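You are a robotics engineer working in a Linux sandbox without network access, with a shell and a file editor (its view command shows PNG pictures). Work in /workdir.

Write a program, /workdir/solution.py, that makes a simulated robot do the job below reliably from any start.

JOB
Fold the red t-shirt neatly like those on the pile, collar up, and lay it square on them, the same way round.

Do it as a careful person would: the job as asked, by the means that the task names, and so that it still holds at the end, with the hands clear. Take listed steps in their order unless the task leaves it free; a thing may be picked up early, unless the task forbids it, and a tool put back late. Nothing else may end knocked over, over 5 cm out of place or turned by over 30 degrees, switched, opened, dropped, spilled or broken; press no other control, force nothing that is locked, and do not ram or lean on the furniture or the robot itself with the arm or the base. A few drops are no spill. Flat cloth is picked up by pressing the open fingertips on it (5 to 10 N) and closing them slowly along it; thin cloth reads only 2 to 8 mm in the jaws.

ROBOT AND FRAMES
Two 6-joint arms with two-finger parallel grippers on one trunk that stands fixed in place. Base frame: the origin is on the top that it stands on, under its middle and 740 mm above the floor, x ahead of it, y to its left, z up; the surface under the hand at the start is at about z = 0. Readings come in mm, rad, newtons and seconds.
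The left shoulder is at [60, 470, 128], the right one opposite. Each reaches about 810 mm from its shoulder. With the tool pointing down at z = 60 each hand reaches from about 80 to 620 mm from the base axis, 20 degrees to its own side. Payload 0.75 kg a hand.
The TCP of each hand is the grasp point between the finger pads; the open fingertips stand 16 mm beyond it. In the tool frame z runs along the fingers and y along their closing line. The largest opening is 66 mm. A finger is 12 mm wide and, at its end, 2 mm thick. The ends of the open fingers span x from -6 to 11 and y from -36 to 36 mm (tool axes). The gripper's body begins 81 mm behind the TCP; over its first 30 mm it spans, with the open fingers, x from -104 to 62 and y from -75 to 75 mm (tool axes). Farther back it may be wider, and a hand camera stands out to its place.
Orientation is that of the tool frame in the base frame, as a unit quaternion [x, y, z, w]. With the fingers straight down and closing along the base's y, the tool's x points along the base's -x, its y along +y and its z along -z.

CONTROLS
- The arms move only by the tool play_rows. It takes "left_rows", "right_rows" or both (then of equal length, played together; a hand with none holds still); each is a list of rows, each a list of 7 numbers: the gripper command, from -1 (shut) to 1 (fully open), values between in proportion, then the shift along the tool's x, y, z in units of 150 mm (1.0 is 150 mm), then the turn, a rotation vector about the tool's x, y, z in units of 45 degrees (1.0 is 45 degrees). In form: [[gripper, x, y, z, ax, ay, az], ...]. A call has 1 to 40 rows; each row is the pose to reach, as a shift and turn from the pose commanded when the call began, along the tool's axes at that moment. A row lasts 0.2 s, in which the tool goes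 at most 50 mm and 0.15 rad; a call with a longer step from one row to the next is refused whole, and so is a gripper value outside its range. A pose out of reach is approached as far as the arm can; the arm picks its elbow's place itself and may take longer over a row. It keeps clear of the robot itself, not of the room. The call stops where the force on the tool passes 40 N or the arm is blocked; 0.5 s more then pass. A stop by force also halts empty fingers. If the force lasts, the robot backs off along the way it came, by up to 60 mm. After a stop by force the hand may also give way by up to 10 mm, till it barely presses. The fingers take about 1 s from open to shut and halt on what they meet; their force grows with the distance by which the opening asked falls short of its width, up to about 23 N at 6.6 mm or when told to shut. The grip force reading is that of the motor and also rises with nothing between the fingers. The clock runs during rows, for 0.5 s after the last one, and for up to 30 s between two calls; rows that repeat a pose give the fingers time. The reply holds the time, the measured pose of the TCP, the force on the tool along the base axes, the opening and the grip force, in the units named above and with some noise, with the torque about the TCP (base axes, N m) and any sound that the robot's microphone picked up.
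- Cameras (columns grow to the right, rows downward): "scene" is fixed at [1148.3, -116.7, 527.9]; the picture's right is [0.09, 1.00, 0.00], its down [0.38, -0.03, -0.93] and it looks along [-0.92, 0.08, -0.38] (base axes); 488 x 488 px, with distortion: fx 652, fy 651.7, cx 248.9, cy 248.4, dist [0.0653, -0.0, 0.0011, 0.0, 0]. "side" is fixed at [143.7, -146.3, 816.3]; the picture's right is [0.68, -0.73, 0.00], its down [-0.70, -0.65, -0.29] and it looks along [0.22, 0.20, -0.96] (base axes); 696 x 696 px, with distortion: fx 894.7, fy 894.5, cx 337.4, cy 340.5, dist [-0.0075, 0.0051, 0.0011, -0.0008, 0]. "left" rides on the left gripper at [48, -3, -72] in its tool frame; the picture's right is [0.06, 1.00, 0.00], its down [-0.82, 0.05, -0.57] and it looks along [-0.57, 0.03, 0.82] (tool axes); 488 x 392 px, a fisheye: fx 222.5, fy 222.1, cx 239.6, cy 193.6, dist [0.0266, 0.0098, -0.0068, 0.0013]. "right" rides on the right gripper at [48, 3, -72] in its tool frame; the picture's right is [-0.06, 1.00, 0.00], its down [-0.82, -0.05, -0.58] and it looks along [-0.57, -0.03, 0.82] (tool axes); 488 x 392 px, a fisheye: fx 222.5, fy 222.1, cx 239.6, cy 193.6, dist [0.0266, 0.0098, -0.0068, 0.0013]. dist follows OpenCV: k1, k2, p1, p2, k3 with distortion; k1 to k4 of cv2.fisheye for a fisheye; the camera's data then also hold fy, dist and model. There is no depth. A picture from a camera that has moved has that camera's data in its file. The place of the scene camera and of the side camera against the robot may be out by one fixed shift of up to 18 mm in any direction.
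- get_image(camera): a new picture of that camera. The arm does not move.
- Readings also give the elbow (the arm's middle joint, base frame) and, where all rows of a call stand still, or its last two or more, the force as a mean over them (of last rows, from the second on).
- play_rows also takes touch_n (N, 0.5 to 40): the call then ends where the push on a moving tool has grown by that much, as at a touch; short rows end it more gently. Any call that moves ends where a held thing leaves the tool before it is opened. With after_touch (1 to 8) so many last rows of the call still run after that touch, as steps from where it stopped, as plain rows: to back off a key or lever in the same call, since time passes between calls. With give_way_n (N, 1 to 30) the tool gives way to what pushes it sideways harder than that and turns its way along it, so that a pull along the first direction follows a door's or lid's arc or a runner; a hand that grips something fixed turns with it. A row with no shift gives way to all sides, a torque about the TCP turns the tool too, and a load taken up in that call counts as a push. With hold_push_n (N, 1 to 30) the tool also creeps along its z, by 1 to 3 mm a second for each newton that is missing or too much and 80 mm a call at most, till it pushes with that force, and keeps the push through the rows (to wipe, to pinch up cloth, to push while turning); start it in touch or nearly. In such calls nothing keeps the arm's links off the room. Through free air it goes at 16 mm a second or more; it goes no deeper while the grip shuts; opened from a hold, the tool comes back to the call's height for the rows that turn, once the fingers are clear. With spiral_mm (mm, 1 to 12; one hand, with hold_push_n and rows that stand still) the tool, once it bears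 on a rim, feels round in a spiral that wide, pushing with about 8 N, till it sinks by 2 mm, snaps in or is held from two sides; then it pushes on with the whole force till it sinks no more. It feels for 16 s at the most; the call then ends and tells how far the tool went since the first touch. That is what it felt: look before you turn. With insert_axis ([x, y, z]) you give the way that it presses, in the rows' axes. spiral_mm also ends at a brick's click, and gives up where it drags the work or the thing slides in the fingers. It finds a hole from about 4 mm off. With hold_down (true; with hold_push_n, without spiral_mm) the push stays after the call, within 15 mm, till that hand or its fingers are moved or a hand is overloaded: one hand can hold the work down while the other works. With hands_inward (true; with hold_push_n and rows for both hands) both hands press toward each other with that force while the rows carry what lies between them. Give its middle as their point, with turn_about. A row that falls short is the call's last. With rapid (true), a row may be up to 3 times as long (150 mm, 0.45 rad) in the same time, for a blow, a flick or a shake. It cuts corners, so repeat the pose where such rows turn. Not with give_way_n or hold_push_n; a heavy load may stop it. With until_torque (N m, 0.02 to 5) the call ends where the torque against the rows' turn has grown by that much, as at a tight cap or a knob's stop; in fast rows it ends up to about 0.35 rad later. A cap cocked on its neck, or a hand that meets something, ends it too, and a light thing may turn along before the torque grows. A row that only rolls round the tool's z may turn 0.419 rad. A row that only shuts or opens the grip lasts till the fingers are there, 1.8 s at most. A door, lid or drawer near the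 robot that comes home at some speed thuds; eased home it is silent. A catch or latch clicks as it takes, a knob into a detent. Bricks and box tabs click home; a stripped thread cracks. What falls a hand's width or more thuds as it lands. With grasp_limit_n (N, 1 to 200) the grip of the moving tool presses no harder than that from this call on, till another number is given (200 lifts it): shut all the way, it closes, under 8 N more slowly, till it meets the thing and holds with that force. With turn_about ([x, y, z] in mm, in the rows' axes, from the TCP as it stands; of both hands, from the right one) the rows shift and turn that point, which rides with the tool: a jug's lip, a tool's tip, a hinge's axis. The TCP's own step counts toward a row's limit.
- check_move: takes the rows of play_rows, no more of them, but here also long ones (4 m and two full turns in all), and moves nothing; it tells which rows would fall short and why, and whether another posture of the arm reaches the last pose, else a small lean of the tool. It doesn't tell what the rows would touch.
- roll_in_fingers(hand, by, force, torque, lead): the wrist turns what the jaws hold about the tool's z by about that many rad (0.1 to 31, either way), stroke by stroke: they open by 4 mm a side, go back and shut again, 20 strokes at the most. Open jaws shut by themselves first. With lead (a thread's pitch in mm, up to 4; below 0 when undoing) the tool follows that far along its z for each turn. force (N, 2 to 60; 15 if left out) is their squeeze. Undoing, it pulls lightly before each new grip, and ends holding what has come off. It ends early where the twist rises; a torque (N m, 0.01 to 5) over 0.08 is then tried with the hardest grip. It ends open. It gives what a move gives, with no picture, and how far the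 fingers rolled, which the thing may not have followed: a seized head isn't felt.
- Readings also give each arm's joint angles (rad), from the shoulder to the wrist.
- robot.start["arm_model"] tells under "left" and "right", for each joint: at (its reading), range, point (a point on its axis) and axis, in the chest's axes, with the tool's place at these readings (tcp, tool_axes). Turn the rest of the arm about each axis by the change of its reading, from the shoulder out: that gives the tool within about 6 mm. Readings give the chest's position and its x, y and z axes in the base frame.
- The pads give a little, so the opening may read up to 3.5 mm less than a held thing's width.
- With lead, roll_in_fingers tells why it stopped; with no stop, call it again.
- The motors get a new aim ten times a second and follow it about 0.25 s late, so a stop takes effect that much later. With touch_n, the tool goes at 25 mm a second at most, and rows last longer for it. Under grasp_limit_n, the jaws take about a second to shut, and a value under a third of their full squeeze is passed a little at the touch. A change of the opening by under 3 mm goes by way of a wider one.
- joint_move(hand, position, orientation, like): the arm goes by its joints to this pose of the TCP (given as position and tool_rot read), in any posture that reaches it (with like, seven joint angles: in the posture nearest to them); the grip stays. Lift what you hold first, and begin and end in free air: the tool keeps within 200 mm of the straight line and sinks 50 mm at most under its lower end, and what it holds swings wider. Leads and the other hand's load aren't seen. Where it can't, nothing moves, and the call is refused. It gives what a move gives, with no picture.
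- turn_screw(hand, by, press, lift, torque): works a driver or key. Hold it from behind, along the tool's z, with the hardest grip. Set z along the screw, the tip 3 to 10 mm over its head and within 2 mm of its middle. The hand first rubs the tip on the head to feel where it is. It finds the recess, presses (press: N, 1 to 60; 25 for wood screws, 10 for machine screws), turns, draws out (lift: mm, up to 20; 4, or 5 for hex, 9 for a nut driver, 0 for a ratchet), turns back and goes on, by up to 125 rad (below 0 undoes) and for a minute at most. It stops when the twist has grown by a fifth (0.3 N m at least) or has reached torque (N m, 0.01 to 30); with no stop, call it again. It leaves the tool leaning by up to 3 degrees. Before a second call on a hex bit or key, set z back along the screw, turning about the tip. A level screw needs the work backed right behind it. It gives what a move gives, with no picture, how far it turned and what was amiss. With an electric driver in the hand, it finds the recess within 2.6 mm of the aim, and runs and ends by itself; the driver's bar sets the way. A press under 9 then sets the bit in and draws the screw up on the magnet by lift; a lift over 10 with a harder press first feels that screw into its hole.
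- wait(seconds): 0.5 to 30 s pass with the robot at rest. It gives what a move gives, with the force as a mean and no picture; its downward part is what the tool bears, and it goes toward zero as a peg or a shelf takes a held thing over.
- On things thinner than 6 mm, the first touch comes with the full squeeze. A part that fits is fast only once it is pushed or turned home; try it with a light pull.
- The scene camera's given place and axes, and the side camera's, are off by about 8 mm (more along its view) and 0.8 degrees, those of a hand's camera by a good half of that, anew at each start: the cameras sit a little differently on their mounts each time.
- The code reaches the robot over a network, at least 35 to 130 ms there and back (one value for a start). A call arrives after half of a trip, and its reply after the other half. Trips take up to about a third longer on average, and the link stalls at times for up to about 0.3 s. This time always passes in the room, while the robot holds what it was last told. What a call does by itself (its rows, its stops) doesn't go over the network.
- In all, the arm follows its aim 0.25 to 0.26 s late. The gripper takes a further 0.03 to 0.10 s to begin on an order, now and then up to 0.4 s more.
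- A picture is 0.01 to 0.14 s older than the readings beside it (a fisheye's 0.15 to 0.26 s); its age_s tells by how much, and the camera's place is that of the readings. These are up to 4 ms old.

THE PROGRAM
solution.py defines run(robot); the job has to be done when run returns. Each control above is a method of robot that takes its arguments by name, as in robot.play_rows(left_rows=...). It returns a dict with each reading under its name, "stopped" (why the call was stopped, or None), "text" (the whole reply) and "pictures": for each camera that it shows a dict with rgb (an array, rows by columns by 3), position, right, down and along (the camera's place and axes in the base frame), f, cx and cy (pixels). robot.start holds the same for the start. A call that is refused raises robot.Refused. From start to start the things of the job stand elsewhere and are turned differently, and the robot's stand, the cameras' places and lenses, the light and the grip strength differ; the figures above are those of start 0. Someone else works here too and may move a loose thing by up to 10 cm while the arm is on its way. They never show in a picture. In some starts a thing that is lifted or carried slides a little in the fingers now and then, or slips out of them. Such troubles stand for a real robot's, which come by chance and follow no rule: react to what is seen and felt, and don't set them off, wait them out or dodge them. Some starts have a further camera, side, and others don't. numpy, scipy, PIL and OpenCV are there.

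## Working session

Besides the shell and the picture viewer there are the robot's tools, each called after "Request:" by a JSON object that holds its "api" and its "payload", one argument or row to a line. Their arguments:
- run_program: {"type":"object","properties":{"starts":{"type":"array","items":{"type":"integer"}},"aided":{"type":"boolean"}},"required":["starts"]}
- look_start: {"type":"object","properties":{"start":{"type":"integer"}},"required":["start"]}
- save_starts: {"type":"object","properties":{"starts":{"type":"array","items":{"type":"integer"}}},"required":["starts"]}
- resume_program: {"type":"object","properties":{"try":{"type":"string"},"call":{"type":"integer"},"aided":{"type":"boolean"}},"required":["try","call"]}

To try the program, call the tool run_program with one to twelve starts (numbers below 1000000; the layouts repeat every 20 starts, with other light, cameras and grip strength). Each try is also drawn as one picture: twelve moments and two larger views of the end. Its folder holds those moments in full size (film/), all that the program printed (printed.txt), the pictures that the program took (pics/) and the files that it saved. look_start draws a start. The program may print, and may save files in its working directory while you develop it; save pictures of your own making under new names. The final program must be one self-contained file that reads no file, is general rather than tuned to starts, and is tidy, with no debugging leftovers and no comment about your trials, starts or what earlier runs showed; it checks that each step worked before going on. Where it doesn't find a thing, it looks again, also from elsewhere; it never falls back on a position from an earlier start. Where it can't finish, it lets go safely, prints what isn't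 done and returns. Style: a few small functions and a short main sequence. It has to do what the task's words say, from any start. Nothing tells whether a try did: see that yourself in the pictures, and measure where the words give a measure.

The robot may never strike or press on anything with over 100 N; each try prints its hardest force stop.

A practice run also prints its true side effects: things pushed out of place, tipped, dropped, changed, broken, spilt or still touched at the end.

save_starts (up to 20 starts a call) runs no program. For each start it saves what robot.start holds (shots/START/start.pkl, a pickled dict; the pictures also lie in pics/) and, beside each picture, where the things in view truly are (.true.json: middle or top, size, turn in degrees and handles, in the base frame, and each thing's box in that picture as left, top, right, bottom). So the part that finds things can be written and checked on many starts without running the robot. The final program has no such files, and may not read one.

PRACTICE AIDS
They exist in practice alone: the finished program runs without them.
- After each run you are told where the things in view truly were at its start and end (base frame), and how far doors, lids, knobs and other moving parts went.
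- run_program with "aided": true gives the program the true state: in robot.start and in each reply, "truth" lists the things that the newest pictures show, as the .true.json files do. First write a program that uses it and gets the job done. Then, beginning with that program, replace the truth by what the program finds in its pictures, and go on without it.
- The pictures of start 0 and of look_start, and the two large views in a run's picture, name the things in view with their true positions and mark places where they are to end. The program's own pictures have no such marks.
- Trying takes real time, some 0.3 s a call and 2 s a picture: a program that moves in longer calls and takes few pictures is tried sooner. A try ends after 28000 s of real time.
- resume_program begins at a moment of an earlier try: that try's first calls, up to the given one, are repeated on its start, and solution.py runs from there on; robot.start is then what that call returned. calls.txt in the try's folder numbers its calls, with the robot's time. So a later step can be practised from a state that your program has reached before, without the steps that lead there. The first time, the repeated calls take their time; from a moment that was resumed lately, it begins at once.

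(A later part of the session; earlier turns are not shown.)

View /workdir/view/a.png

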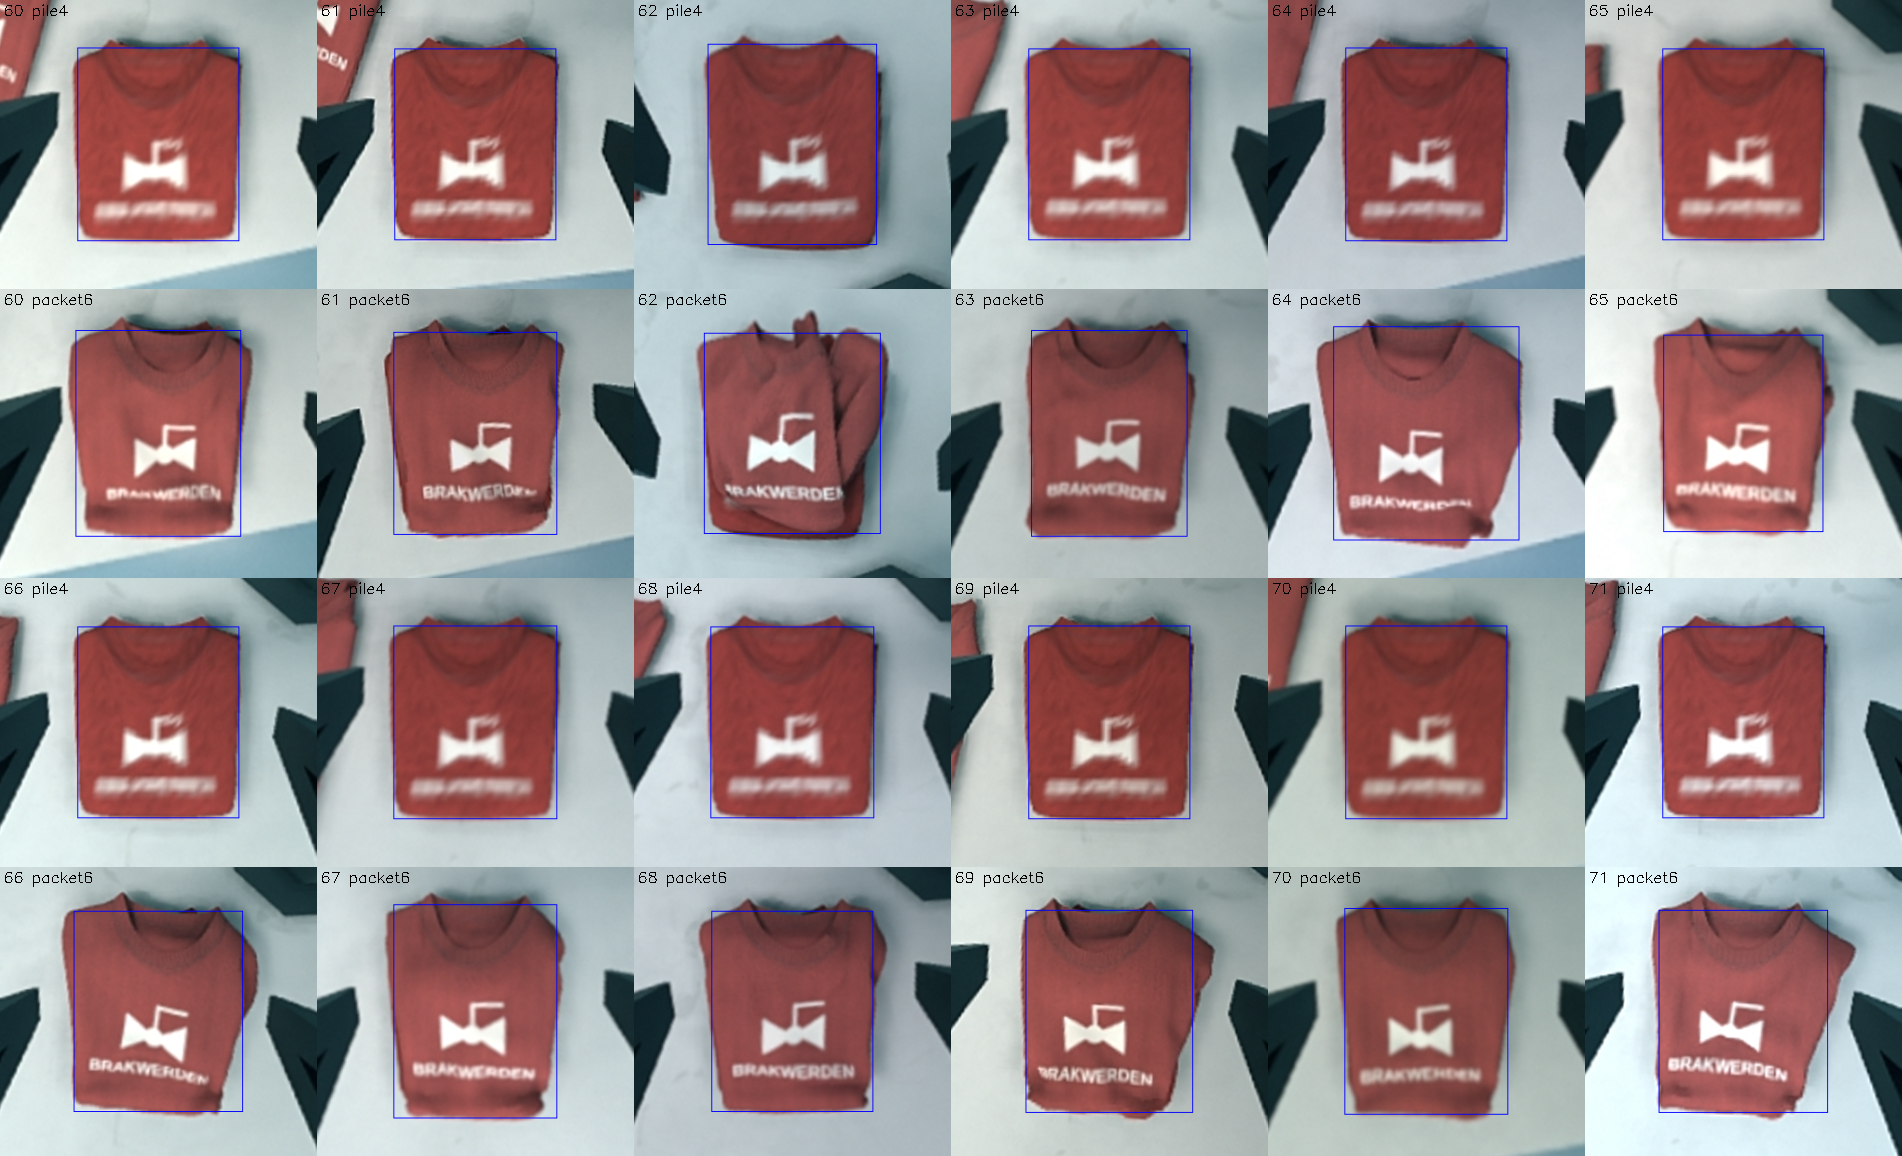

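```bash
cd /workdir && ls && wc -l src/*.py && cat src/1_geometry.py src/2_arm.py src/3_rig.py
```

```text
data
dev
pics
runs
shots
solution.py
src
start0
view
  117 src/1_geometry.py
   77 src/2_arm.py
  107 src/3_rig.py
  153 src/4_vision.py
  280 src/5_steps.py
   86 src/6_job.py
  820 total
"""Fold the red t-shirt like those on the pile and lay it square on them, the same way round.

1. The hand cameras find the shirt and the pile. The shirt's outline also shows how far the arms
   truly are from where they are read.
2. Both hands pinch the shirt along one side fold, lift it and lay it down in a zigzag that tucks
   both sides and sleeves under the front, which leaves a strip.
3. If only one arm reaches the pile, that arm slides it to where both do.
4. Both hands pinch the strip across its middle, so that it hangs double, and lay it on the pile
   with the collar half on top.
5. The pile is slid back to where it stood.

Lengths are in mm. A place is [x, y, heading] of a thing's middle, headed away from its collar.
A pose is (position of the TCP, rotation).
"""
import re
from collections import namedtuple
from contextlib import suppress

import cv2
import numpy as np
from scipy.ndimage import binary_dilation, binary_erosion, binary_fill_holes, map_coordinates
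from scipy.spatial.transform import Rotation as Rot

rad = np.radians
HANDS = ("left", "right")
SIDE = {"left": 1, "right": -1}
UP = np.array([0.0, 0.0, 1.0])
OPEN, SHUT = 1.0, -1.0

# The gripper, in its own axes, and how far the joints give under the arm's weight.
TIP = 16.0
CAMERA, GAZE = np.array([48.0, 0, -72]), np.array([-0.5, 0, 0.866])
BODY = np.array([[x, y, z] for x in np.linspace(-104, 62, 8) for y in np.linspace(-75, 75, 7) for z in (-81, -111)])
SAG = rad([0, 0.7, 0.5, 0, 0, 0])

# The shirt lying open, from the neck round to the hem, and where its side folds run.
HALF_SHIRT = [(-216, 0), (-219, 28), (-225, 45), (-231, 54), (-220, 66), (-208, 100), (-192, 138), (-164, 196),
              (-129, 252), (-119, 257), (-28, 202), (-44, 166), (218, 166), (218, 0)]
SHIRT = np.array(HALF_SHIRT + [(u, -v) for u, v in HALF_SHIRT[-2:0:-1]], float)
FOLD = 79.0

# Length, width and the height of the outline, as seen from above.
Shape = namedtuple("Shape", "length width z")
STRIP, PILE, PACKET = Shape(438, 2 * FOLD, 6), Shape(207, 173, 38), Shape(220, 176, 55)
PILE_TOP, PILE_BASE = 42.0, np.array([229.0, 189.0])


class Trouble(Exception):
    """A step did not work."""


# ---------------------------------------------------------------- geometry

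def unit(v):
    return np.asarray(v, float) / (np.linalg.norm(v) + 1e-12)


def heading(angle):
    return np.array([np.cos(angle), np.sin(angle), 0.0])


def bearing(v):
    return np.arctan2(v[1], v[0])


def apart(a, b):
    return np.hypot(a[0] - b[0], a[1] - b[1])


def wrap(angle, period=2 * np.pi):
    return (angle + period / 2) % period - period / 2


def placed(place, points, z):
    """Points given along and across a place, in the base frame at height z."""
    c, s = np.cos(place[2]), np.sin(place[2])
    u, v = np.moveaxis(np.asarray(points, float), -1, 0)
    return np.stack([place[0] + c * u - s * v, place[1] + s * u + c * v, np.full(u.shape, float(z))], -1)


def local(place, points):
    """Points of the base frame, along and across a place."""
    d = np.asarray(points, float)[..., :2] - place[:2]
    return np.stack([d @ heading(place[2])[:2], d @ heading(place[2] + np.pi / 2)[:2]], -1)


def rectangle(size):
    return np.array([(-1, -1), (-1, 1), (1, 1), (1, -1)]) * np.array(size[:2]) / 2


def edge_points(outline, step):
    """Points along a clockwise outline, with their outward normals."""
    points, normals = [], []
    for a, b in zip(outline, np.roll(outline, -1, 0)):
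        n, along = max(1, int(apart(a, b) / step)), unit(b - a)
        points += [a + (b - a) * (i + 0.5) / n for i in range(n)]
        normals += [[-along[1], along[0]]] * n
    return np.array(points), np.array(normals)


def tool(yaw, pitch=0.0, roll=0.0):
    """Fingers down, closing across heading(yaw); pitch points them along it, roll to its left."""
    return Rot.from_euler("ZXY", [yaw, roll, np.pi - pitch])


def yaw_of(rotation):
    return bearing(np.cross(rotation.apply([0, 1, 0]), UP))


def at_tip(point, rotation):
    return point - TIP * rotation.apply(UP), rotation


def shifted(pose, twist):
    return pose[0] + twist[:3], Rot.from_rotvec(twist[3:]) * pose[1]


# ---------------------------------------------------------------- arms

class Arm:
    """One arm's kinematics; error holds six joint offsets and the twist of the camera on its mount."""

    def __init__(self, name, start):
        model = start["arm_model"][name]
        points = np.array(model["point"], float)
        self.name = name
        self.shoulder = points[1] + start["chest position"]
        self.upper = np.linalg.norm(points[3] - points[1])
        self.fore = np.linalg.norm(points[5] - points[3])
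        self.hand = np.linalg.norm(model["tcp"] - points[5])
        self.error = np.zeros(12)
        self.grip = OPEN

    def joints(self, pose):
        """A point on each joint's axis, and the axes."""
        along = pose[1].apply(UP)
        wrist = pose[0] - self.hand * along
        d = wrist - self.shoulder
        span, out = np.linalg.norm(d), heading(bearing(d))
        cosine = (self.upper**2 + span**2 - self.fore**2) / (2 * self.upper * span)
        rise = np.arcsin(d[2] / span) + np.arccos(min(1.0, cosine))
        elbow = self.shoulder + self.upper * (np.cos(rise) * out + np.sin(rise) * UP)
        fore, side = unit(wrist - elbow), np.cross(UP, out)
        axes = np.array([UP, side, side, fore, unit(np.cross(fore, along)), along])
        return np.array([self.shoulder, self.shoulder, elbow, wrist, wrist, wrist]), axes

    def jacobian(self, pose, point):
        points, axes = self.joints(pose)
        return np.vstack([np.cross(axes, point - points).T, axes.T])

    def read_pose(self, reply):
        return np.array(reply[self.name + "_position"], float), Rot.from_quat(reply[self.name + "_tool_rot"])

    def true_pose(self, reply):
        pose = self.read_pose(reply)
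        return shifted(pose, self.jacobian(pose, pose[0]) @ self.error[:6])

    def command(self, pose):
        """The pose to ask for so that the hand truly comes to this one."""
        return shifted(pose, -self.jacobian(pose, pose[0]) @ (self.error[:6] + SAG))

    def camera_map(self, reply, pic):
        """The matrix that turns the arm's error into the twist of its camera."""
        pose = self.read_pose(reply)
        return np.hstack([self.jacobian(pose, pic["position"]), np.kron(np.eye(2), pose[1].as_matrix())])

    def margins(self, pose):
        """Room left to the arm's limits, to the robot's column and to the table, in mm or degrees."""
        pose = self.command(pose)
        (shoulder, _, elbow, wrist, _, _), axes = self.joints(pose)
        body = pose[0] + pose[1].apply(BODY)
        links = np.vstack([np.linspace(elbow, wrist, 8), np.linspace(wrist, pose[0], 8)])
        cosines = [axes[3] @ axes[5], axes[4] @ pose[1].apply([0, 1, 0]), unit(elbow - shoulder)[2]]
        bend, roll, stoop = np.degrees(np.arccos(np.clip(cosines, -1, 1)))
        return np.array([588 - np.linalg.norm(wrist - shoulder), 121 - bend, bend - 12, 165 - roll, 77 - stoop,
                         np.hypot(*body.T[:2]).min() - 36, np.hypot(*links.T[:2]).min() - 80, body[:, 2].min() - 20])

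    def strain(self, pose):
        return float((np.minimum(self.margins(pose), 0) ** 2).sum()) / 16

    def reach(self, tip, rotation):
        """The pose with the fingertips at tip, leaned from the rotation no more than the arm needs."""
        side = np.cross(heading(bearing(tip - self.shoulder)), UP)
        least, best = np.inf, None
        for lean in sorted(rad(np.arange(-30, 81, 2.5)), key=abs):
            pose = at_tip(tip, Rot.from_rotvec(lean * side) * rotation)
            strain = self.strain(pose)
            if strain < least - 0.05:
                least, best = strain, pose
            if strain < 0.05:
                break
        return best


class Rig:
    """Both arms, moved in true poses. A goal is (position, rotation, grip)."""

    def __init__(self, robot):
        self.robot, self.reply = robot, robot.start
        self.arms = {h: Arm(h, robot.start) for h in HANDS}
        self.aim = {}  # the last pose asked of each hand, while it is known
        self.picked = {}  # where each hand took the cloth that it holds
        self.strict = True  # doubtful signs count as failure while a step can still be tried again

    def pose(self, h):
        return self.arms[h].true_pose(self.reply)

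    def tip(self, h):
        position, rotation = self.pose(h)
        return position + TIP * rotation.apply(UP)

    def width(self, h):
        return self.reply[h + "_grip_width"]

    def shots(self, hands):
        return [Shot(self.arms[h], self.reply, self.robot.get_image(camera=h)["pictures"][h]) for h in hands]

    def play(self, rows, **options):
        try:
            self.reply = self.robot.play_rows(**{h + "_rows": np.array(r).tolist() for h, r in rows.items()}, **options)
        except self.robot.Refused as refusal:
            raise Trouble(f"a move was refused: {refusal}") from refusal
        if self.reply["stopped"]:
            self.aim = {}
            raise Trouble(self.reply["stopped"])

    def fingers(self, hands, grip, rows=1, **options):
        for h in hands:
            self.arms[h].grip = grip
        self.play({h: [[grip, 0, 0, 0, 0, 0, 0]] * rows for h in hands}, **options)

    def row(self, h, base, goal):
        (p0, r0), (p1, r1) = self.arms[h].command(base[:2]), self.arms[h].command(goal[:2])
        return np.r_[goal[2], r0.inv().apply(p1 - p0) / 150, (r0.inv() * r1).as_rotvec() / (np.pi / 4)]

    def move(self, legs, step, hold=0, resume=False):
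        """Go through legs (each hand -> goal), from the last goal if resume is set, else from where the hands are."""
        base = {h: (*(self.aim[h] if resume and h in self.aim else self.pose(h)), self.arms[h].grip) for h in legs[0]}
        path = subdivide([base] + legs, step) + legs[-1:] * hold
        self.play({h: [self.row(h, base[h], goals[h]) for goals in path[:40]] for h in base})
        short = re.search(r"out of reach.*?row (\d+)", self.reply["text"])
        done = int(short.group(1)) if short else min(40, len(path))
        for h, (position, rotation, grip) in path[done - 1].items():
            self.aim[h], self.arms[h].grip = (position, rotation), grip
            if short and np.linalg.norm(self.pose(h)[0] - position) > 50:
                self.aim = {}
                raise Trouble(f"the {h} hand cannot reach its place")
        if short:
            self.aim = {}
        if path[done:]:
            self.move(path[done:], step, resume=True)

    def carry(self, legs, grip, step, **options):
        """As move, for legs of hand -> (fingertip, rotation); the hands lean where they must."""
        self.move([{h: (*self.arms[h].reach(*leg[h]), grip) for h in leg} for leg in legs], step, **options)

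    def travel(self, goals, height=150.0):
        """Take empty hands up, across and down to their goals."""
        ways = [self.overpass(h, goal, height) for h, goal in goals.items()]
        self.move([dict(zip(goals, leg)) for leg in zip(*ways)], 45, hold=1)

    def overpass(self, h, goal, height):
        """The hand turns the way its wrist allows, and bows out to its own side while it does."""
        arm, (p0, r0), (p1, r1, grip) = self.arms[h], self.pose(h), goal
        a, b = (np.r_[p[:2], max(p[2], height)] for p in (p0, p1))
        out0, out1 = bearing(a - arm.shoulder), bearing(b - arm.shoulder)
        turn = wrap(yaw_of(r1) - out1) + out1 - wrap(yaw_of(r0) - out0) - out0
        lean = (r1 * (Rot.from_rotvec(turn * UP) * r0).inv()).as_rotvec()
        way = [(*arm.reach(a + TIP * r0.apply(UP), r0), arm.grip)]
        for f in np.linspace(0.2, 1, 5):
            rotation = Rot.from_rotvec((f - 1) * turn * UP) * Rot.from_rotvec((f - 1) * lean) * r1
            bow = np.array([0, SIDE[h] * 200 * f * (1 - f) * min(abs(turn), 1.5), 0])
            way.append((*arm.reach(a + f * (b - a) + bow + TIP * rotation.apply(UP), rotation), grip))
        return way + [goal]


def subdivide(legs, step):
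    """The goals after the first of legs, filled in so that no hand goes more than step at a time."""
    path = []
    for a, b in zip(legs, legs[1:]):
        turns = {h: (a[h][1].inv() * b[h][1]).as_rotvec() for h in a}
        n = 1 + int(0.999 * max(max(np.linalg.norm(b[h][0] - a[h][0]) / step, np.linalg.norm(turns[h]) / 0.13) for h in a))
        path += [{h: (a[h][0] + f * (b[h][0] - a[h][0]), a[h][1] * Rot.from_rotvec(f * turns[h]),
                      a[h][2] + f * (b[h][2] - a[h][2])) for h in a} for f in np.arange(1, n + 1) / n]
    return path


def between(corners, n):
    """n evenly spaced points on each leg from corner to corner."""
    return [p + (q - p) * (i + 1) / n for p, q in zip(corners, corners[1:]) for i in range(n)]


def mirrored_goal(h, x, y, z, yaw, pitch=0, roll=0):
    """A goal given for the left hand, in mm and degrees, as either hand takes it."""
    return np.array([x, SIDE[h] * y, z], float), tool(*rad([SIDE[h] * yaw, pitch, SIDE[h] * roll])), OPEN


def rest(h):
    return mirrored_goal(h, 250, 270, 240, -40)
```

```bash
cd /workdir && cat src/4_vision.py
```

```text
# ---------------------------------------------------------------- seeing

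Shot = namedtuple("Shot", "arm reply pic")
Patch = namedtuple("Patch", "place size motif")
RED, BRIGHT = 0.1, 0.45
CELL, CORNER = 2.0, np.array([-150.0, -780.0])
GRID = CORNER + CELL * np.stack(np.meshgrid(np.arange(450), np.arange(780), indexing="ij"), -1)


def camera_twist(shot):
    return shot.arm.camera_map(shot.reply, shot.pic) @ shot.arm.error


def project(pic, points, twist):
    """Pixels of points in a hand's fisheye camera that is off its given place by a twist."""
    axes = Rot.from_rotvec(twist[3:]).apply([pic["right"], pic["down"], pic["along"]])
    q = (points - pic["position"] - twist[:3]) @ axes.T
    r = np.hypot(q[..., 0], q[..., 1]) + 1e-9
    angle = np.minimum(np.arctan2(r, q[..., 2]), 1.5)
    scale = angle * np.polyval([*pic["dist"][3::-1], 1], angle**2) / r
    return q[..., :2] * scale[..., None] * (pic["f"], pic["fy"]) + (pic["cx"], pic["cy"])


def colours(pic):
    """How red and how bright each pixel is, against the table's white."""
    rgb = cv2.GaussianBlur(pic["rgb"].astype(np.float32), (0, 0), 0.7)
    plain = rgb[rgb[..., 0] <= 1.3 * rgb[..., 1]]
    rgb /= plain[plain.sum(1) >= np.percentile(plain.sum(1), 75)].mean(0) + 1
    return (rgb[..., 0] - rgb[..., 1:].mean(2)) / (rgb.sum(2) + 0.15), rgb.mean(2)


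def table_map(shots, z):
    """The shots laid onto the grid at height z: 1 on red cloth, -1 on what is white, 0 where unseen."""
    points, maps = placed(np.zeros(3), GRID, z), []
    for shot in shots:
        pixels = project(shot.pic, points, camera_twist(shot)).astype(np.float32)
        red, light = (cv2.remap(m, pixels, None, cv2.INTER_LINEAR) for m in colours(shot.pic))
        ray = shot.pic["position"] - points
        steep = ray[..., 2] > 0.4 * np.linalg.norm(ray, axis=-1)
        maps.append(steep * np.select([red > RED, light > BRIGHT], [1.0, -1.0]))
    return np.sum(maps, 0) / np.maximum(1, np.count_nonzero(maps, 0))


def stencil(outline, angle, cell):
    """1 inside the turned outline and -1 in a band round it, scaled so that a perfect match scores 1."""
    n = int(np.hypot(*outline.T).max() / cell) + 7
    corners = placed([0, 0, angle], outline, 0)[:, 1::-1] / cell + n
    inside = cv2.fillPoly(np.zeros((2 * n + 1, 2 * n + 1), np.uint8), [np.round(16 * corners).astype(np.int32)], 1, shift=4)
    band = binary_dilation(inside, iterations=6) & (inside == 0)
    return (inside / inside.sum() - band / band.sum()) / 2


def search(seen, outline, near=(0, 0, 0), radius=np.inf, turn=np.pi):
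    """The place within radius and turn of near where the outline matches the map best, and its score."""
    coarse, cells = cv2.resize(seen, None, fx=1 / 3, fy=1 / 3, interpolation=cv2.INTER_AREA), GRID[1::3, 1::3]
    allowed = np.linalg.norm(cells - near[:2], axis=-1) <= radius
    found = []
    for angle in near[2] + np.arange(-turn, turn + 0.01, rad(5)):
        scores = cv2.filter2D(coarse, -1, stencil(outline, angle, 3 * CELL), borderType=cv2.BORDER_CONSTANT)
        scores[~allowed] = -1
        found.append((np.r_[cells.reshape(-1, 2)[scores.argmax()], angle], scores.max()))
    return max(found, key=lambda f: f[1])


def within(place, size):
    return (np.abs(local(place, GRID)) < np.array(size[:2]) / 2).all(-1)


def rim(seen, place, shape):
    """Points where the red patch at place borders on the table."""
    inside = within(place, shape)
    count, labels = cv2.connectedComponents(cv2.morphologyEx(np.uint8(seen > 0), cv2.MORPH_OPEN, np.ones((2, 2))))
    votes = np.bincount(labels[inside], minlength=count + 1)[1:]
    patch = binary_fill_holes(np.isin(labels, 1 + np.flatnonzero(votes > 0.05 * inside.sum())))
    return GRID[patch & ~binary_erosion(patch) & binary_dilation((seen < 0) & ~patch, iterations=4)]


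def fit_patch(seen, place, shape):
    """The rectangle that fits the red patch at place, and where the white motif lies on it."""
    points, start = rim(seen, place, shape), np.r_[place, shape[:2]]
    x, pull = start.copy(), np.array([1e-3, 1e-3, 1.0, 0.05, 0.05])
    for scale in (25, 18, 12, 8, 5, 4, 3):
        q = local(x, points)
        out = np.abs(q) - x[3:] / 2
        axis, miss = out.argmax(1), out.max(1)
        sign, normal = np.sign(np.where(axis, q[:, 1], q[:, 0])), x[2] + axis * np.pi / 2
        J = np.c_[sign[:, None] * np.c_[np.cos(normal), np.sin(normal), np.where(axis, q[:, 0], -q[:, 1])],
                  np.eye(2)[axis] / 2]
        w = 1 / (1 + (miss / scale) ** 2) ** 2
        x += np.linalg.solve(J.T @ (J * w[:, None]) + np.diag(pull), J.T @ (w * miss) + pull * (start - x))
    white = local(x, GRID[within(x, x[3:] - 36) & (seen < 0)])
    return Patch(x[:3], x[3:], np.median(white, 0) if len(white) > 100 else np.zeros(2))


def edge_offsets(maps, at, normal, reach):
    """From each pixel along its normal to the nearest step from red to white, and whether there is one."""
    s = np.arange(-reach - 3, reach + 3.1, 0.5)
    q = at[:, None] + s[None, :, None] * normal[:, None]
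    red, light = (map_coordinates(m, [q[..., 1], q[..., 0]], order=1) for m in maps)
    edge = (red > RED) & (np.roll(red, -1, 1) <= RED) & (np.roll(light, -6, 1) > BRIGHT) & (np.roll(red, 5, 1) > 1.4 * RED)
    edge[:, :6] = edge[:, -7:] = False
    i, j = np.arange(len(at)), np.where(edge, np.abs(s), 1e9).argmin(1)
    return s[j] + 0.5 * (red[i, j] - RED) / (red[i, j] - red[i, j + 1] + 1e-9), edge.any(1)


def fit_shirt(shot, place, spread):
    """The changes of camera twist and place that put the shirt's outline on its edges in a shot.

    Returns them with their information matrix, or None where the outline does not fit.
    """
    maps, twist, prior, x = colours(shot.pic), camera_twist(shot), np.linalg.inv(spread), np.zeros(9)
    points, normals = edge_points(SHIRT, 8)
    steps = np.array([0.1] * 3 + [1e-4] * 3 + [0.1, 0.1, 1e-4])

    def pixels(change, p=points):
        return project(shot.pic, placed(place + change[6:], p, 3), twist + change[:6])

    for reach in (30, 22, 15, 10, 6, 4):
        at = pixels(x)
        normal = (pixels(x, points + normals[:, ::-1] * (1, -1)) - at)[:, ::-1] * (-1, 1)
        normal /= np.linalg.norm(normal, axis=1, keepdims=True) + 1e-9
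        normal *= np.sign((normal * (pixels(x, points + normals) - at)).sum(1, keepdims=True))
        offset, ok = edge_offsets(maps, at, normal, reach)
        if ok.sum() < 30:
            return None
        J = np.stack([((pixels(x + e) - at) * normal).sum(1) for e in np.diag(steps)], 1)[ok] / steps
        offset = offset[ok] + J @ x
        for scale in (reach, reach / 3, reach / 3, reach / 3):
            w = 0.25 / (1 + ((offset - J @ x) / scale) ** 2)
            x = np.linalg.solve(J.T @ (J * w[:, None]) + prior, J.T @ (w * offset))
    return (x, J.T @ (J * w[:, None])) if np.median(np.abs(offset - J @ x)) < 0.9 else None


def calibrate(arms, shots, place):
    """Kalman-filter both arms' errors and the shirt's place over the shots; None if too few of them fit."""
    one = [0.017, 0.012, 0.012, 0.045, 0.03, 0.03, 3.5, 3.5, 3.5, 0.005, 0.005, 0.005]
    spread = np.diag(np.array(one + one + [30, 30, 0.1]) ** 2)
    slack = np.diag(np.array([2, 2, 2, 0.005, 0.005, 0.005, 0.1, 0.1, 1e-4]) ** 2)
    state, used = np.r_[np.zeros(24), place], dict.fromkeys(HANDS, 0)
    arms["left"].error, arms["right"].error = state[:12], state[12:24]
    for shot in shots:
        H, k = np.zeros((9, 27)), 12 * HANDS.index(shot.arm.name)
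        H[:6, k:k + 12], H[6:, 24:] = shot.arm.camera_map(shot.reply, shot.pic), np.eye(3)
        S = H @ spread @ H.T + slack
        fit = fit_shirt(shot, state[24:], S)
        if fit is not None:
            gain = spread @ H.T @ np.linalg.inv(S)
            spread -= gain @ (S - np.linalg.inv(np.linalg.inv(S) + fit[1])) @ gain.T
            state += gain @ fit[0]
            used[shot.arm.name] += 1
    return state[24:] if min(used.values()) >= 2 else None
```

```bash
cd /workdir && cat src/5_steps.py src/6_job.py dev/hooks.py
```

```text
# ---------------------------------------------------------------- looking

LOOKOUTS = [(300, 130, 250, 0, -15, -15), (200, 150, 200, 0, 0, 0), (280, 190, 340, -80, 20, 0),
            (400, 190, 190, -90, 0, 0), (270, 420, 310, 0, -15, 0)]
MORE_LOOKOUTS = [(300, 560, 300, 30, -12, 0), (380, 300, 300, -30, -15, 0), (220, 200, 280, -20, -12, 0)]


def look_round(rig, lookouts):
    shots = []
    for lookout in lookouts:
        rig.move([{h: mirrored_goal(h, *lookout) for h in HANDS}], 45, hold=1)
        shots += rig.shots(HANDS)
    return shots


def find_things(rig):
    """The place of the open shirt and roughly that of the pile; calibrates the arms on the way."""
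    shots = []
    for lookouts in (LOOKOUTS, MORE_LOOKOUTS):
        shots += look_round(rig, lookouts)
        shirt, score = search(table_map(shots, 3), SHIRT)
        shirt = calibrate(rig.arms, shots, shirt) if score > 0.45 else None
        if shirt is not None:
            covered = within(shirt, (470, 360)) | within(np.r_[placed(shirt, (-115, 0), 0)[:2], shirt[2]], (230, 540))
            pile, score = search(table_map(shots, 25) * ~covered, rectangle(PILE), turn=np.pi / 2)
            if score > 0.45:
                return shirt, pile
    raise Trouble("I see no red shirt lying open" if shirt is None else "I see no pile")


def look_down(rig, place, z, distance):
    """A shot of place from above, with its long axis running between the fingers."""
    target, options = np.r_[place[:2], z], []
    for h, arm in rig.arms.items():
        for yaw in (place[2], place[2] + np.pi):
            for pitch in range(-30, 21, 5):
                rotation = tool(yaw, rad(pitch))
                pose = target - rotation.apply(CAMERA + distance * GAZE), rotation
                cost = ((pitch + 30) / 25) ** 2 + wrap(yaw - bearing(target - arm.shoulder)) ** 2 / 4
                options.append((cost + arm.strain(pose) + apart(target, arm.shoulder) / 300, h, pose))
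    _, h, pose = min(options, key=lambda o: o[0])
    rig.travel({k: (*pose, OPEN) if k == h else rest(k) for k in HANDS})
    return rig.shots([h])


def measure(rig, name, shape, place, turn=rad(40)):
    """The patch of this shape near place, seen from straight above it."""
    for distance in (380, 380, 430) if shape is not STRIP else (430, 430, 470):
        seen = table_map(look_down(rig, place, shape.z, distance), shape.z)
        found, score = search(seen, rectangle(shape), place, 140, turn)
        if score > 0.4:
            patch = fit_patch(seen, found, shape)
            if apart(patch.place, place) < 45 and abs(wrap(patch.place[2] - place[2], np.pi)) < rad(25):
                return patch
            place = patch.place
    raise Trouble(f"I cannot make out the {name}")


def confirm(rig, hands, outline, z, place):
    """Check from the hovering hands that the thing they came for has not been moved."""
    seen = table_map(rig.shots(hands), z)
    there, around = (search(seen, outline, place, radius, rad(turn))[1] for radius, turn in ((18, 5), (130, 30)))
    if around > there + (0.045 if rig.strict else 0.15):
        raise Trouble("what the hand came for has been moved")


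# ---------------------------------------------------------------- cloth

def hover(rig, grips, opening):
    rig.travel({h: (*at_tip(point + 60 * UP, rotation), opening) for h, (point, rotation) in grips.items()}, 110)


def pinch(rig, grips, opening, least):
    """Press the open fingertips on the cloth and shut them; both jaws must then read at least that much."""
    rig.move([{h: (*at_tip(point + 3 * UP, rotation), opening) for h, (point, rotation) in grips.items()}], 15)
    rig.fingers(grips, opening, 4, hold_push_n=7)
    rig.fingers(grips, SHUT, hold_push_n=7)
    rig.picked = {h: (rig.tip(h), rig.pose(h)[1]) for h in grips}
    check_hold(rig, least)


def check_hold(rig, least=1.0):
    if min(rig.width(h) for h in HANDS) < least:
        raise Trouble("a hand has too little of the cloth in its jaws")


def release(rig, grip):
    rig.fingers(HANDS, grip)
    rig.picked = {}


def best_grip(arm, point, yaw):
    """(cost, extra yaw, pitch) of the plainest grip at point that the arm can take and lift."""
    options = []
    for extra in (-20, -10, 0, 10, 20):
        for pitch in range(-30, 41, 5):
            position, rotation = at_tip(point, tool(yaw + rad(extra), rad(pitch)))
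            strain = max(arm.strain((position + rise * UP, rotation)) for rise in (0, 60))
            options.append(((pitch / 20) ** 2 + (extra / 15) ** 2 + strain, rad(extra), rad(pitch)))
    return min(options)


def plan_side_fold(rig, shirt, pile):
    """Which side to pinch, the hands for its collar and hem ends, their grips, and the place for the strip."""
    options = []
    for side in (1, -1):
        points = placed(shirt, [(-177, side * FOLD), (191, side * FOLD)], 2)
        for hands in (HANDS, HANDS[::-1]):
            costs, extras, pitches = np.transpose([best_grip(rig.arms[h], p, wrap(shirt[2], np.pi))
                                                   for h, p in zip(hands, points)])
            angle = SIDE[hands[1]] * (np.pi / 2 - np.sign(np.cos(pile[2])) * rad(62))
            crowds_pile = np.sin(2 * angle) * pile[1] > 0
            strip = np.array([310, -60 * np.sign(pile[1]), angle])
            options.append((costs.sum() + 5 * crowds_pile, side, hands, points, extras, pitches, strip))
    return min(options, key=lambda o: o[0])[1:]


def fold_sides(rig, shirt, pile):
    """Lift the shirt by one side fold and lay it so that both sides end under the front; returns the strip's place."""
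    side, hands, points, extras, pitches, strip = plan_side_fold(rig, shirt, pile)
    yaw = wrap(shirt[2], np.pi)
    grips = {h: (p, tool(yaw + extra, pitch)) for h, p, extra, pitch in zip(hands, points, extras, pitches)}
    hover(rig, grips, 0.6)
    confirm(rig, HANDS, SHIRT, 3, shirt)
    pinch(rig, grips, 0.6, 1.0)

    a, b = (rig.tip(h) for h in hands)
    turn, inward = wrap(strip[2] - bearing(b - a)), np.sign(np.cos(yaw - shirt[2])) * rad(10)

    def hands_at(middle, f=1.0):
        along = apart(a, b) / 2 * heading(bearing(b - a) + f * turn)
        return {h: (middle + end * along, tool(yaw + f * turn + (1 - f) * extra, (1 - f) * pitch + f * end * inward))
                for h, end, extra, pitch in zip(hands, (-1, 1), extras, pitches)}

    zigzag = [(78, 273 + FOLD), (-30 - FOLD, 2 * FOLD - 9), (3, FOLD - 2), (FOLD - 21, 22), (FOLD - 9, 90)]
    corners = [placed(strip, (0, side * across), z) for across, z in zigzag]
    start = (a + b) / 2 + 25 * UP
    lift = [hands_at(start + f * (corners[0] - start) + (25 * np.sin(np.pi * f) ** 0.5 + 10 * (1 - f), 0, 0), f)
            for f in np.linspace(0, 0.999, 9)]
    rig.carry(lift, SHUT, 25, hold=3)
    check_hold(rig)
    rig.carry([hands_at(p) for p in between(corners[:4], 3)], SHUT, 20, resume=True)
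    release(rig, -0.4)
    rig.carry([hands_at(p) for p in between(corners[3:], 3)[1:]], -0.4, 25, resume=True)
    return strip


def spot(place, along, z):
    """[x, y, z, heading] of a point on a place's long axis."""
    return np.r_[placed(place, (along, 0), z), place[2]]


def astride(middle, reach):
    """Both hands this far to either side of a spot, leaning toward each other."""
    place, pitch = middle[[0, 1, 3]], rad(22 + 0.65 * max(0, 70 - reach))
    sides = {h: SIDE[h] * np.sign(np.cos(place[2])) for h in HANDS}
    return {h: (placed(place, (0, s * reach), middle[2]), tool(place[2] - s * np.pi / 2, pitch)) for h, s in sides.items()}


def landing(pile):
    """The spots by which the doubled strip is set on the pile's collar end, laid along it and left."""
    return [spot(pile, along, PILE_TOP + z) for along, z in ((-132, 262), (-114, 225), (90, 26), (100, 110))]


def fold_onto_pile(rig, strip, pile):
    """Lift the strip by its middle, so that it hangs double, and lay it on the pile."""
    grips = astride(spot(strip.place, -4, 5), max(57, strip.size[1] / 2 - 20))
    hover(rig, grips, 0.5)
    confirm(rig, HANDS, rectangle(strip.size), STRIP.z, strip.place)
    pinch(rig, grips, 0.5, 3.1 if rig.strict else 1.0)

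    a, b = (rig.tip(h) for h in HANDS)
    reach, corners = apart(a, b) / 2, landing(pile)
    start = np.r_[(a + b) / 2, pile[2] + wrap(strip.place[2] - pile[2])]
    lift = [start, np.r_[start[:2], 240, start[3]], corners[0]]
    rig.carry([astride(p, reach) for p in between(lift, 5)], SHUT, 25, hold=3)
    check_hold(rig)
    rig.carry([astride(p, reach) for p in between(corners[:3], 5)], SHUT, 20, resume=True)
    release(rig, -0.3)
    rig.carry([astride(p, reach) for p in between(corners[2:], 5)[2:]], -0.3, 25, resume=True)


# ---------------------------------------------------------------- sliding the pile

def course(place, goal):
    """The smooth way along which a push on one side takes the pile toward goal.

    Returns the places on it, headed along the push, their curvatures, and how far the pushed side is from the middle.
    """
    length = apart(place, goal)
    turn = np.clip(wrap(goal[2] - place[2]), -length / 200, length / 200)
    slant = wrap(bearing(goal - place) - place[2] - turn / 2)
    quarter = round(slant / (np.pi / 2))
    bend = np.clip(6 * (slant - quarter * np.pi / 2), -length / 300, length / 300)
    f = np.linspace(0, 1, 9)
    angles = place[2] + quarter * np.pi / 2 + turn * f + bend * f * (1 - f)
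    points = np.cumsum([(0, 0)] + [heading(a)[:2] for a in (angles[1:] + angles[:-1]) / 2], 0)
    points *= (goal - place)[:2] @ points[-1] / (points[-1] @ points[-1])
    return np.c_[place[:2] + points, angles], (turn + bend * (1 - 2 * f)) / length, PILE_BASE[quarter % 2] / 2


def push_legs(place, goal, height):
    """The hand that pushes the pile to goal by the side of its lowest shirt, and its way from hover to hover."""
    h = "left" if place[1] + goal[1] > 0 else "right"
    places, curvatures, depth = course(place, goal)
    backward = np.cos(places[4, 2] + SIDE[h] * np.pi / 4) < 0

    def leg(i, gap, z):
        tip = placed(places[i], (-depth - gap, np.clip(-5500 * curvatures[i], -25, 25)), z)
        return {h: (tip, tool(places[i, 2] + np.pi, rad(-24)) if backward else tool(places[i, 2], rad(18)))}

    push = [leg(i, 0, height) for i in range(9)]
    return h, [leg(0, 32, 130), leg(0, 32, height), *push, leg(8, 25, height + 7), leg(8, 35, 120)]


class Pile:
    """The pile as last seen, and its home: where it stood before it was first pushed."""

    def __init__(self):
        self.place = self.home = None
        self.shape, self.push_height = PILE, 15.0

    def find(self, rig, near):
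        """The motif lies toward the end away from the collar."""
        patch = measure(rig, "pile", PILE, near, np.pi / 2)
        if abs(patch.motif[0]) < 12:
            raise Trouble("I cannot tell which way round the pile lies")
        self.place = patch.place + (0, 0, np.pi * (patch.motif[0] < 0))

    def look(self, rig):
        patch = measure(rig, "pile", self.shape, self.place)
        self.place = patch.place
        return patch

    def slide(self, rig, goal):
        h, legs = push_legs(self.place, goal, self.push_height)
        rig.travel({k: (*rig.arms[h].reach(*legs[0][h]), OPEN) if k == h else rest(k) for k in HANDS})
        confirm(rig, [h], rectangle(self.shape), self.shape.z, self.place)
        rig.carry(legs[1:2], OPEN, 20)
        if self.home is None:
            self.home = self.place
        try:
            rig.carry(legs[2:-2], OPEN, 14, resume=True)
        except Trouble:
            self.push_height += 6
            raise
        finally:
            share = np.argmin([apart(rig.tip(h), leg[h][0]) for leg in legs[2:-2]]) / 8
            self.place = self.place + share * (goal - self.place)
        rig.carry(legs[-2:], OPEN, 25, resume=True)


def awkwardness(rig, legs, lean=15):
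    """How much the hands would have to strain, and to lean beyond what is asked, on these legs."""
    cost = 0
    for leg in legs:
        for h, (tip, rotation) in leg.items():
            pose = rig.arms[h].reach(tip, rotation)
            cost += rig.arms[h].strain(pose) + ((pose[1] * rotation.inv()).magnitude() / rad(lean)) ** 2
    return cost


def staging_place(rig, pile, strip):
    """Where, one push away at most and clear of the strip, both hands lay the shirt on the pile most easily."""
    inward, rim_points = -np.sign(pile[1] * np.cos(pile[2])) * np.pi / 2, edge_points(rectangle(PILE_BASE), 30)[0]
    options = [(0, pile)]
    for length in range(40, 441, 20):
        for turn in rad(np.arange(-60, 61, 10)):
            goal = pile + length * heading(pile[2] + inward + turn / 2) + (0, 0, turn)
            gap = (np.abs(local(strip.place, placed(goal, rim_points, 0))) - strip.size / 2).max(1).min()
            if abs(turn) < length / 220 and gap > 32 and 0 < goal[1] * np.sign(pile[1]) < 300:
                options.append((2 + length / 300 + (turn / rad(40)) ** 2, goal))

    def cost(option):
        hang, _, end, _ = (astride(p, 58) for p in landing(option[1]))
        return option[0] + awkwardness(rig, [hang], 30) + awkwardness(rig, [end])

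    return min(options, key=cost)[1]


# ---------------------------------------------------------------- the job

def let_go(rig):
    """Lay whatever the hands hold down where they took it, open them and draw them back."""
    if rig.picked:
        with suppress(Trouble):
            rig.carry([{h: (np.r_[tip[:2], max(20, share * rig.tip(h)[2])], rotation)
                        for h, (tip, rotation) in rig.picked.items()} for share in (1, 0)], SHUT, 20)
        with suppress(Trouble):
            release(rig, 0.0)
    with suppress(Trouble):
        rig.travel({h: rest(h) for h in HANDS})


def attempt(step, rig, *args):
    """Do a step. Each looks afresh at its work, so after letting go it can be tried again."""
    for tries_left in (2, 1, 0):
        rig.strict = tries_left > 0
        try:
            return step(rig, *args)
        except Trouble as trouble:
            let_go(rig)
            if not tries_left:
                raise
            print(f"Trying again: {trouble}.")


def make_strip(rig, pile):
    shirt, near = find_things(rig)
    pile.find(rig, near)
    return fold_sides(rig, shirt, pile.place)


def check_strip(rig, place):
    strip = measure(rig, "half-folded shirt", STRIP, place)
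    if strip.motif[0] > -30 or strip.size[0] < 370 or strip.size[1] > 230:
        raise Trouble("the sides do not lie folded under the front")
    return strip


def fetch_pile(rig, pile, strip):
    for _ in range(3):
        pile.look(rig)
        goal = staging_place(rig, pile.place, strip)
        if goal is pile.place:
            return
        pile.slide(rig, goal)
    raise Trouble("the pile is not within reach of both hands")


def stack(rig, pile, strip):
    fold_onto_pile(rig, check_strip(rig, strip.place), pile.place)
    pile.shape = PACKET


def check_stack(rig, pile):
    under, packet = pile.place, pile.look(rig)
    askew = apart(packet.place, under) > 30 or abs(packet.place[2] - under[2]) > rad(15)
    if askew or packet.motif[0] < 12 or any(packet.size > PILE_BASE + 45):
        raise Trouble("it does not lie square and collar up")


def return_pile(rig, pile):
    for allowed in (20, 22, 30, 40):
        pile.look(rig)
        if apart(pile.place, pile.home) < allowed and abs(pile.place[2] - pile.home[2]) < rad(20):
            return
        pile.slide(rig, pile.home)
    raise Trouble("it keeps ending beside it")


def run(robot):
    rig, pile = Rig(robot), Pile()
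    try:
        strip = attempt(check_strip, rig, attempt(make_strip, rig, pile))
        attempt(fetch_pile, rig, pile, strip)
        attempt(stack, rig, pile, strip)
        attempt(check_stack, rig, pile)
    except Trouble as trouble:
        print(f"Not done: the shirt is not folded neatly onto the pile; {trouble}.")
    try:
        if pile.home is not None:
            attempt(return_pile, rig, pile)
    except Trouble as trouble:
        print(f"Not done: the pile is not back in its place; {trouble}.")
    let_go(rig)


# ---- DEV HOOKS
import time, pickle
np.set_printoptions(suppress=True, linewidth=200)
_T0 = time.time(); _N = [0]
def log(*a):
    with open('log.txt', 'a') as f: print(*a, file=f)
_play = Rig.play
def _p(self, rows, **k):
    try: _play(self, rows, **k)
    finally:
        r = self.reply; o = 't=%.1f real=%.0f' % (r['t'], time.time()-_T0)
        for h in rows: o += ' | %s %s F=%s w=%.1f' % (h[0], self.tip(h).round(0), np.round(r[h+'_force']), r[h+'_grip_width'])
        log(o, r['stopped'] or '', [k+': '+str(v) for k, v in r.items() if 'reach' in k] or '')
Rig.play = _p
_search = search
def search(seen, outline, near=(0, 0, 0), radius=np.inf, turn=np.pi):
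    p, s = _search(seen, outline, near, radius, turn); log('SEARCH', len(outline), radius, p[:2], round(np.degrees(p[2])), round(s, 3)); return p, s
_look = look_down; _last = []
def look_down(*a):
    _last[:] = _look(*a); return list(_last)
_measure = measure
def measure(rig, name, shape, place, *a):
    P = _measure(rig, name, shape, place, *a); _N[0] += 1
    tag = {STRIP: 'strip', PILE: 'pile', PACKET: 'packet'}[shape]
    log('MEAS', tag, P.place[:2].round(1), np.degrees(P.place[2]).round(1), P.size.round(1), P.motif.round())
    g = np.stack(np.meshgrid(np.arange(-260, 260.), np.arange(-170, 170.), indexing='ij'), -1)
    q = project(_last[0].pic, placed(P.place, g, shape.z), camera_twist(_last[0])).astype(np.float32)
    im = cv2.remap(_last[0].pic['rgb'][:, :, ::-1].copy(), q, None, cv2.INTER_CUBIC)
    cv2.rectangle(im, (int(170-P.size[1]/2), int(260-P.size[0]/2)), (int(170+P.size[1]/2), int(260+P.size[0]/2)), (255, 0, 0))
    cv2.imwrite('m_%s.png' % tag, im); cv2.imwrite('m_%s%d.png' % (tag, _N[0]), im)
    return P
_stage = staging_place
def staging_place(rig, pile, strip):
    g = _stage(rig, pile, strip); log('STAGE', pile[:2].round(), round(np.degrees(pile[2])), '->', g[:2].round(), round(np.degrees(g[2]))); return g
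_cal = calibrate
def calibrate(*a):
    p = _cal(*a); log('CAL', p); return p
```

```bash
cd /workdir && ls runs | tail -5; ls runs/013* | head -30; cat dev/sheet.py; cat dev/mont.py
```

```text
013_start67
013_start68
013_start69
013_start70
013_start71
runs/013_start60:
calls.txt
film
film.png
log.txt
m_packet.png
m_packet6.png
m_packet7.png
m_packet8.png
m_pile.png
m_pile1.png
m_pile3.png
m_pile4.png
m_strip.png
m_strip2.png
m_strip5.png
pics
printed.txt
solution.py

runs/013_start61:
calls.txt
film
film.png
log.txt
m_packet.png
m_packet6.png
m_packet7.png
m_packet8.png
m_pile.png
import cv2,numpy as np,os,sys,glob
run,tags=sys.argv[1],sys.argv[2].split(',')
S=sys.argv[3].split(',') if len(sys.argv)>3 else sorted((d.split('start')[1] for d in glob.glob(f'/workdir/runs/{run}_start*')),key=int)
per=6 if len(S)>8 else max(len(S),1); sc=min(1.,1900/340/per); rows=[]
for i in range(0,len(S),per):
  for t in tags:
    r=[]
    for s in (S[i:i+per]+['']*per)[:per]:
        f=f'/workdir/runs/{run}_start{s}/m_{t}.png'
        im=cv2.imread(f) if os.path.exists(f) else np.zeros((520,340,3),np.uint8)
        if 'strip' not in t: im=im[105:415]
        im=cv2.resize(im,None,fx=sc,fy=sc,interpolation=cv2.INTER_AREA); cv2.putText(im,s+' '+t,(3,15),0,.5,(0,0,0),1)
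        r.append(im)
    rows.append(np.hstack(r))
cv2.imwrite('/workdir/view/a.png',np.vstack(rows))
import cv2, numpy as np, sys
def montage(ims, cols, w=None, labels=None):
    out=[]
    if w is None: w=ims[0].shape[1]
    h=max(int(im.shape[0]*w/im.shape[1]) for im in ims)
    for i,im in enumerate(ims):
        r=cv2.resize(im,(w,int(im.shape[0]*w/im.shape[1])),interpolation=cv2.INTER_AREA)
        c=np.zeros((h,w,3),np.uint8); c[:r.shape[0]]=r
        if labels: cv2.putText(c,str(labels[i]),(5,18),cv2.FONT_HERSHEY_SIMPLEX,0.55,(0,255,255),2)
        out.append(c)
    while len(out)%cols: out.append(np.zeros_like(out[0]))
    return np.vstack([np.hstack(out[i:i+cols]) for i in range(0,len(out),cols)])
if __name__=='__main__':
    o=sys.argv[1]; cols=int(sys.argv[2]); w=int(sys.argv[3]); fs=sys.argv[4:]
    cv2.imwrite(o,montage([cv2.imread(f) for f in fs],cols,w,[f.split('/')[-1][:-4] for f in fs]))
```

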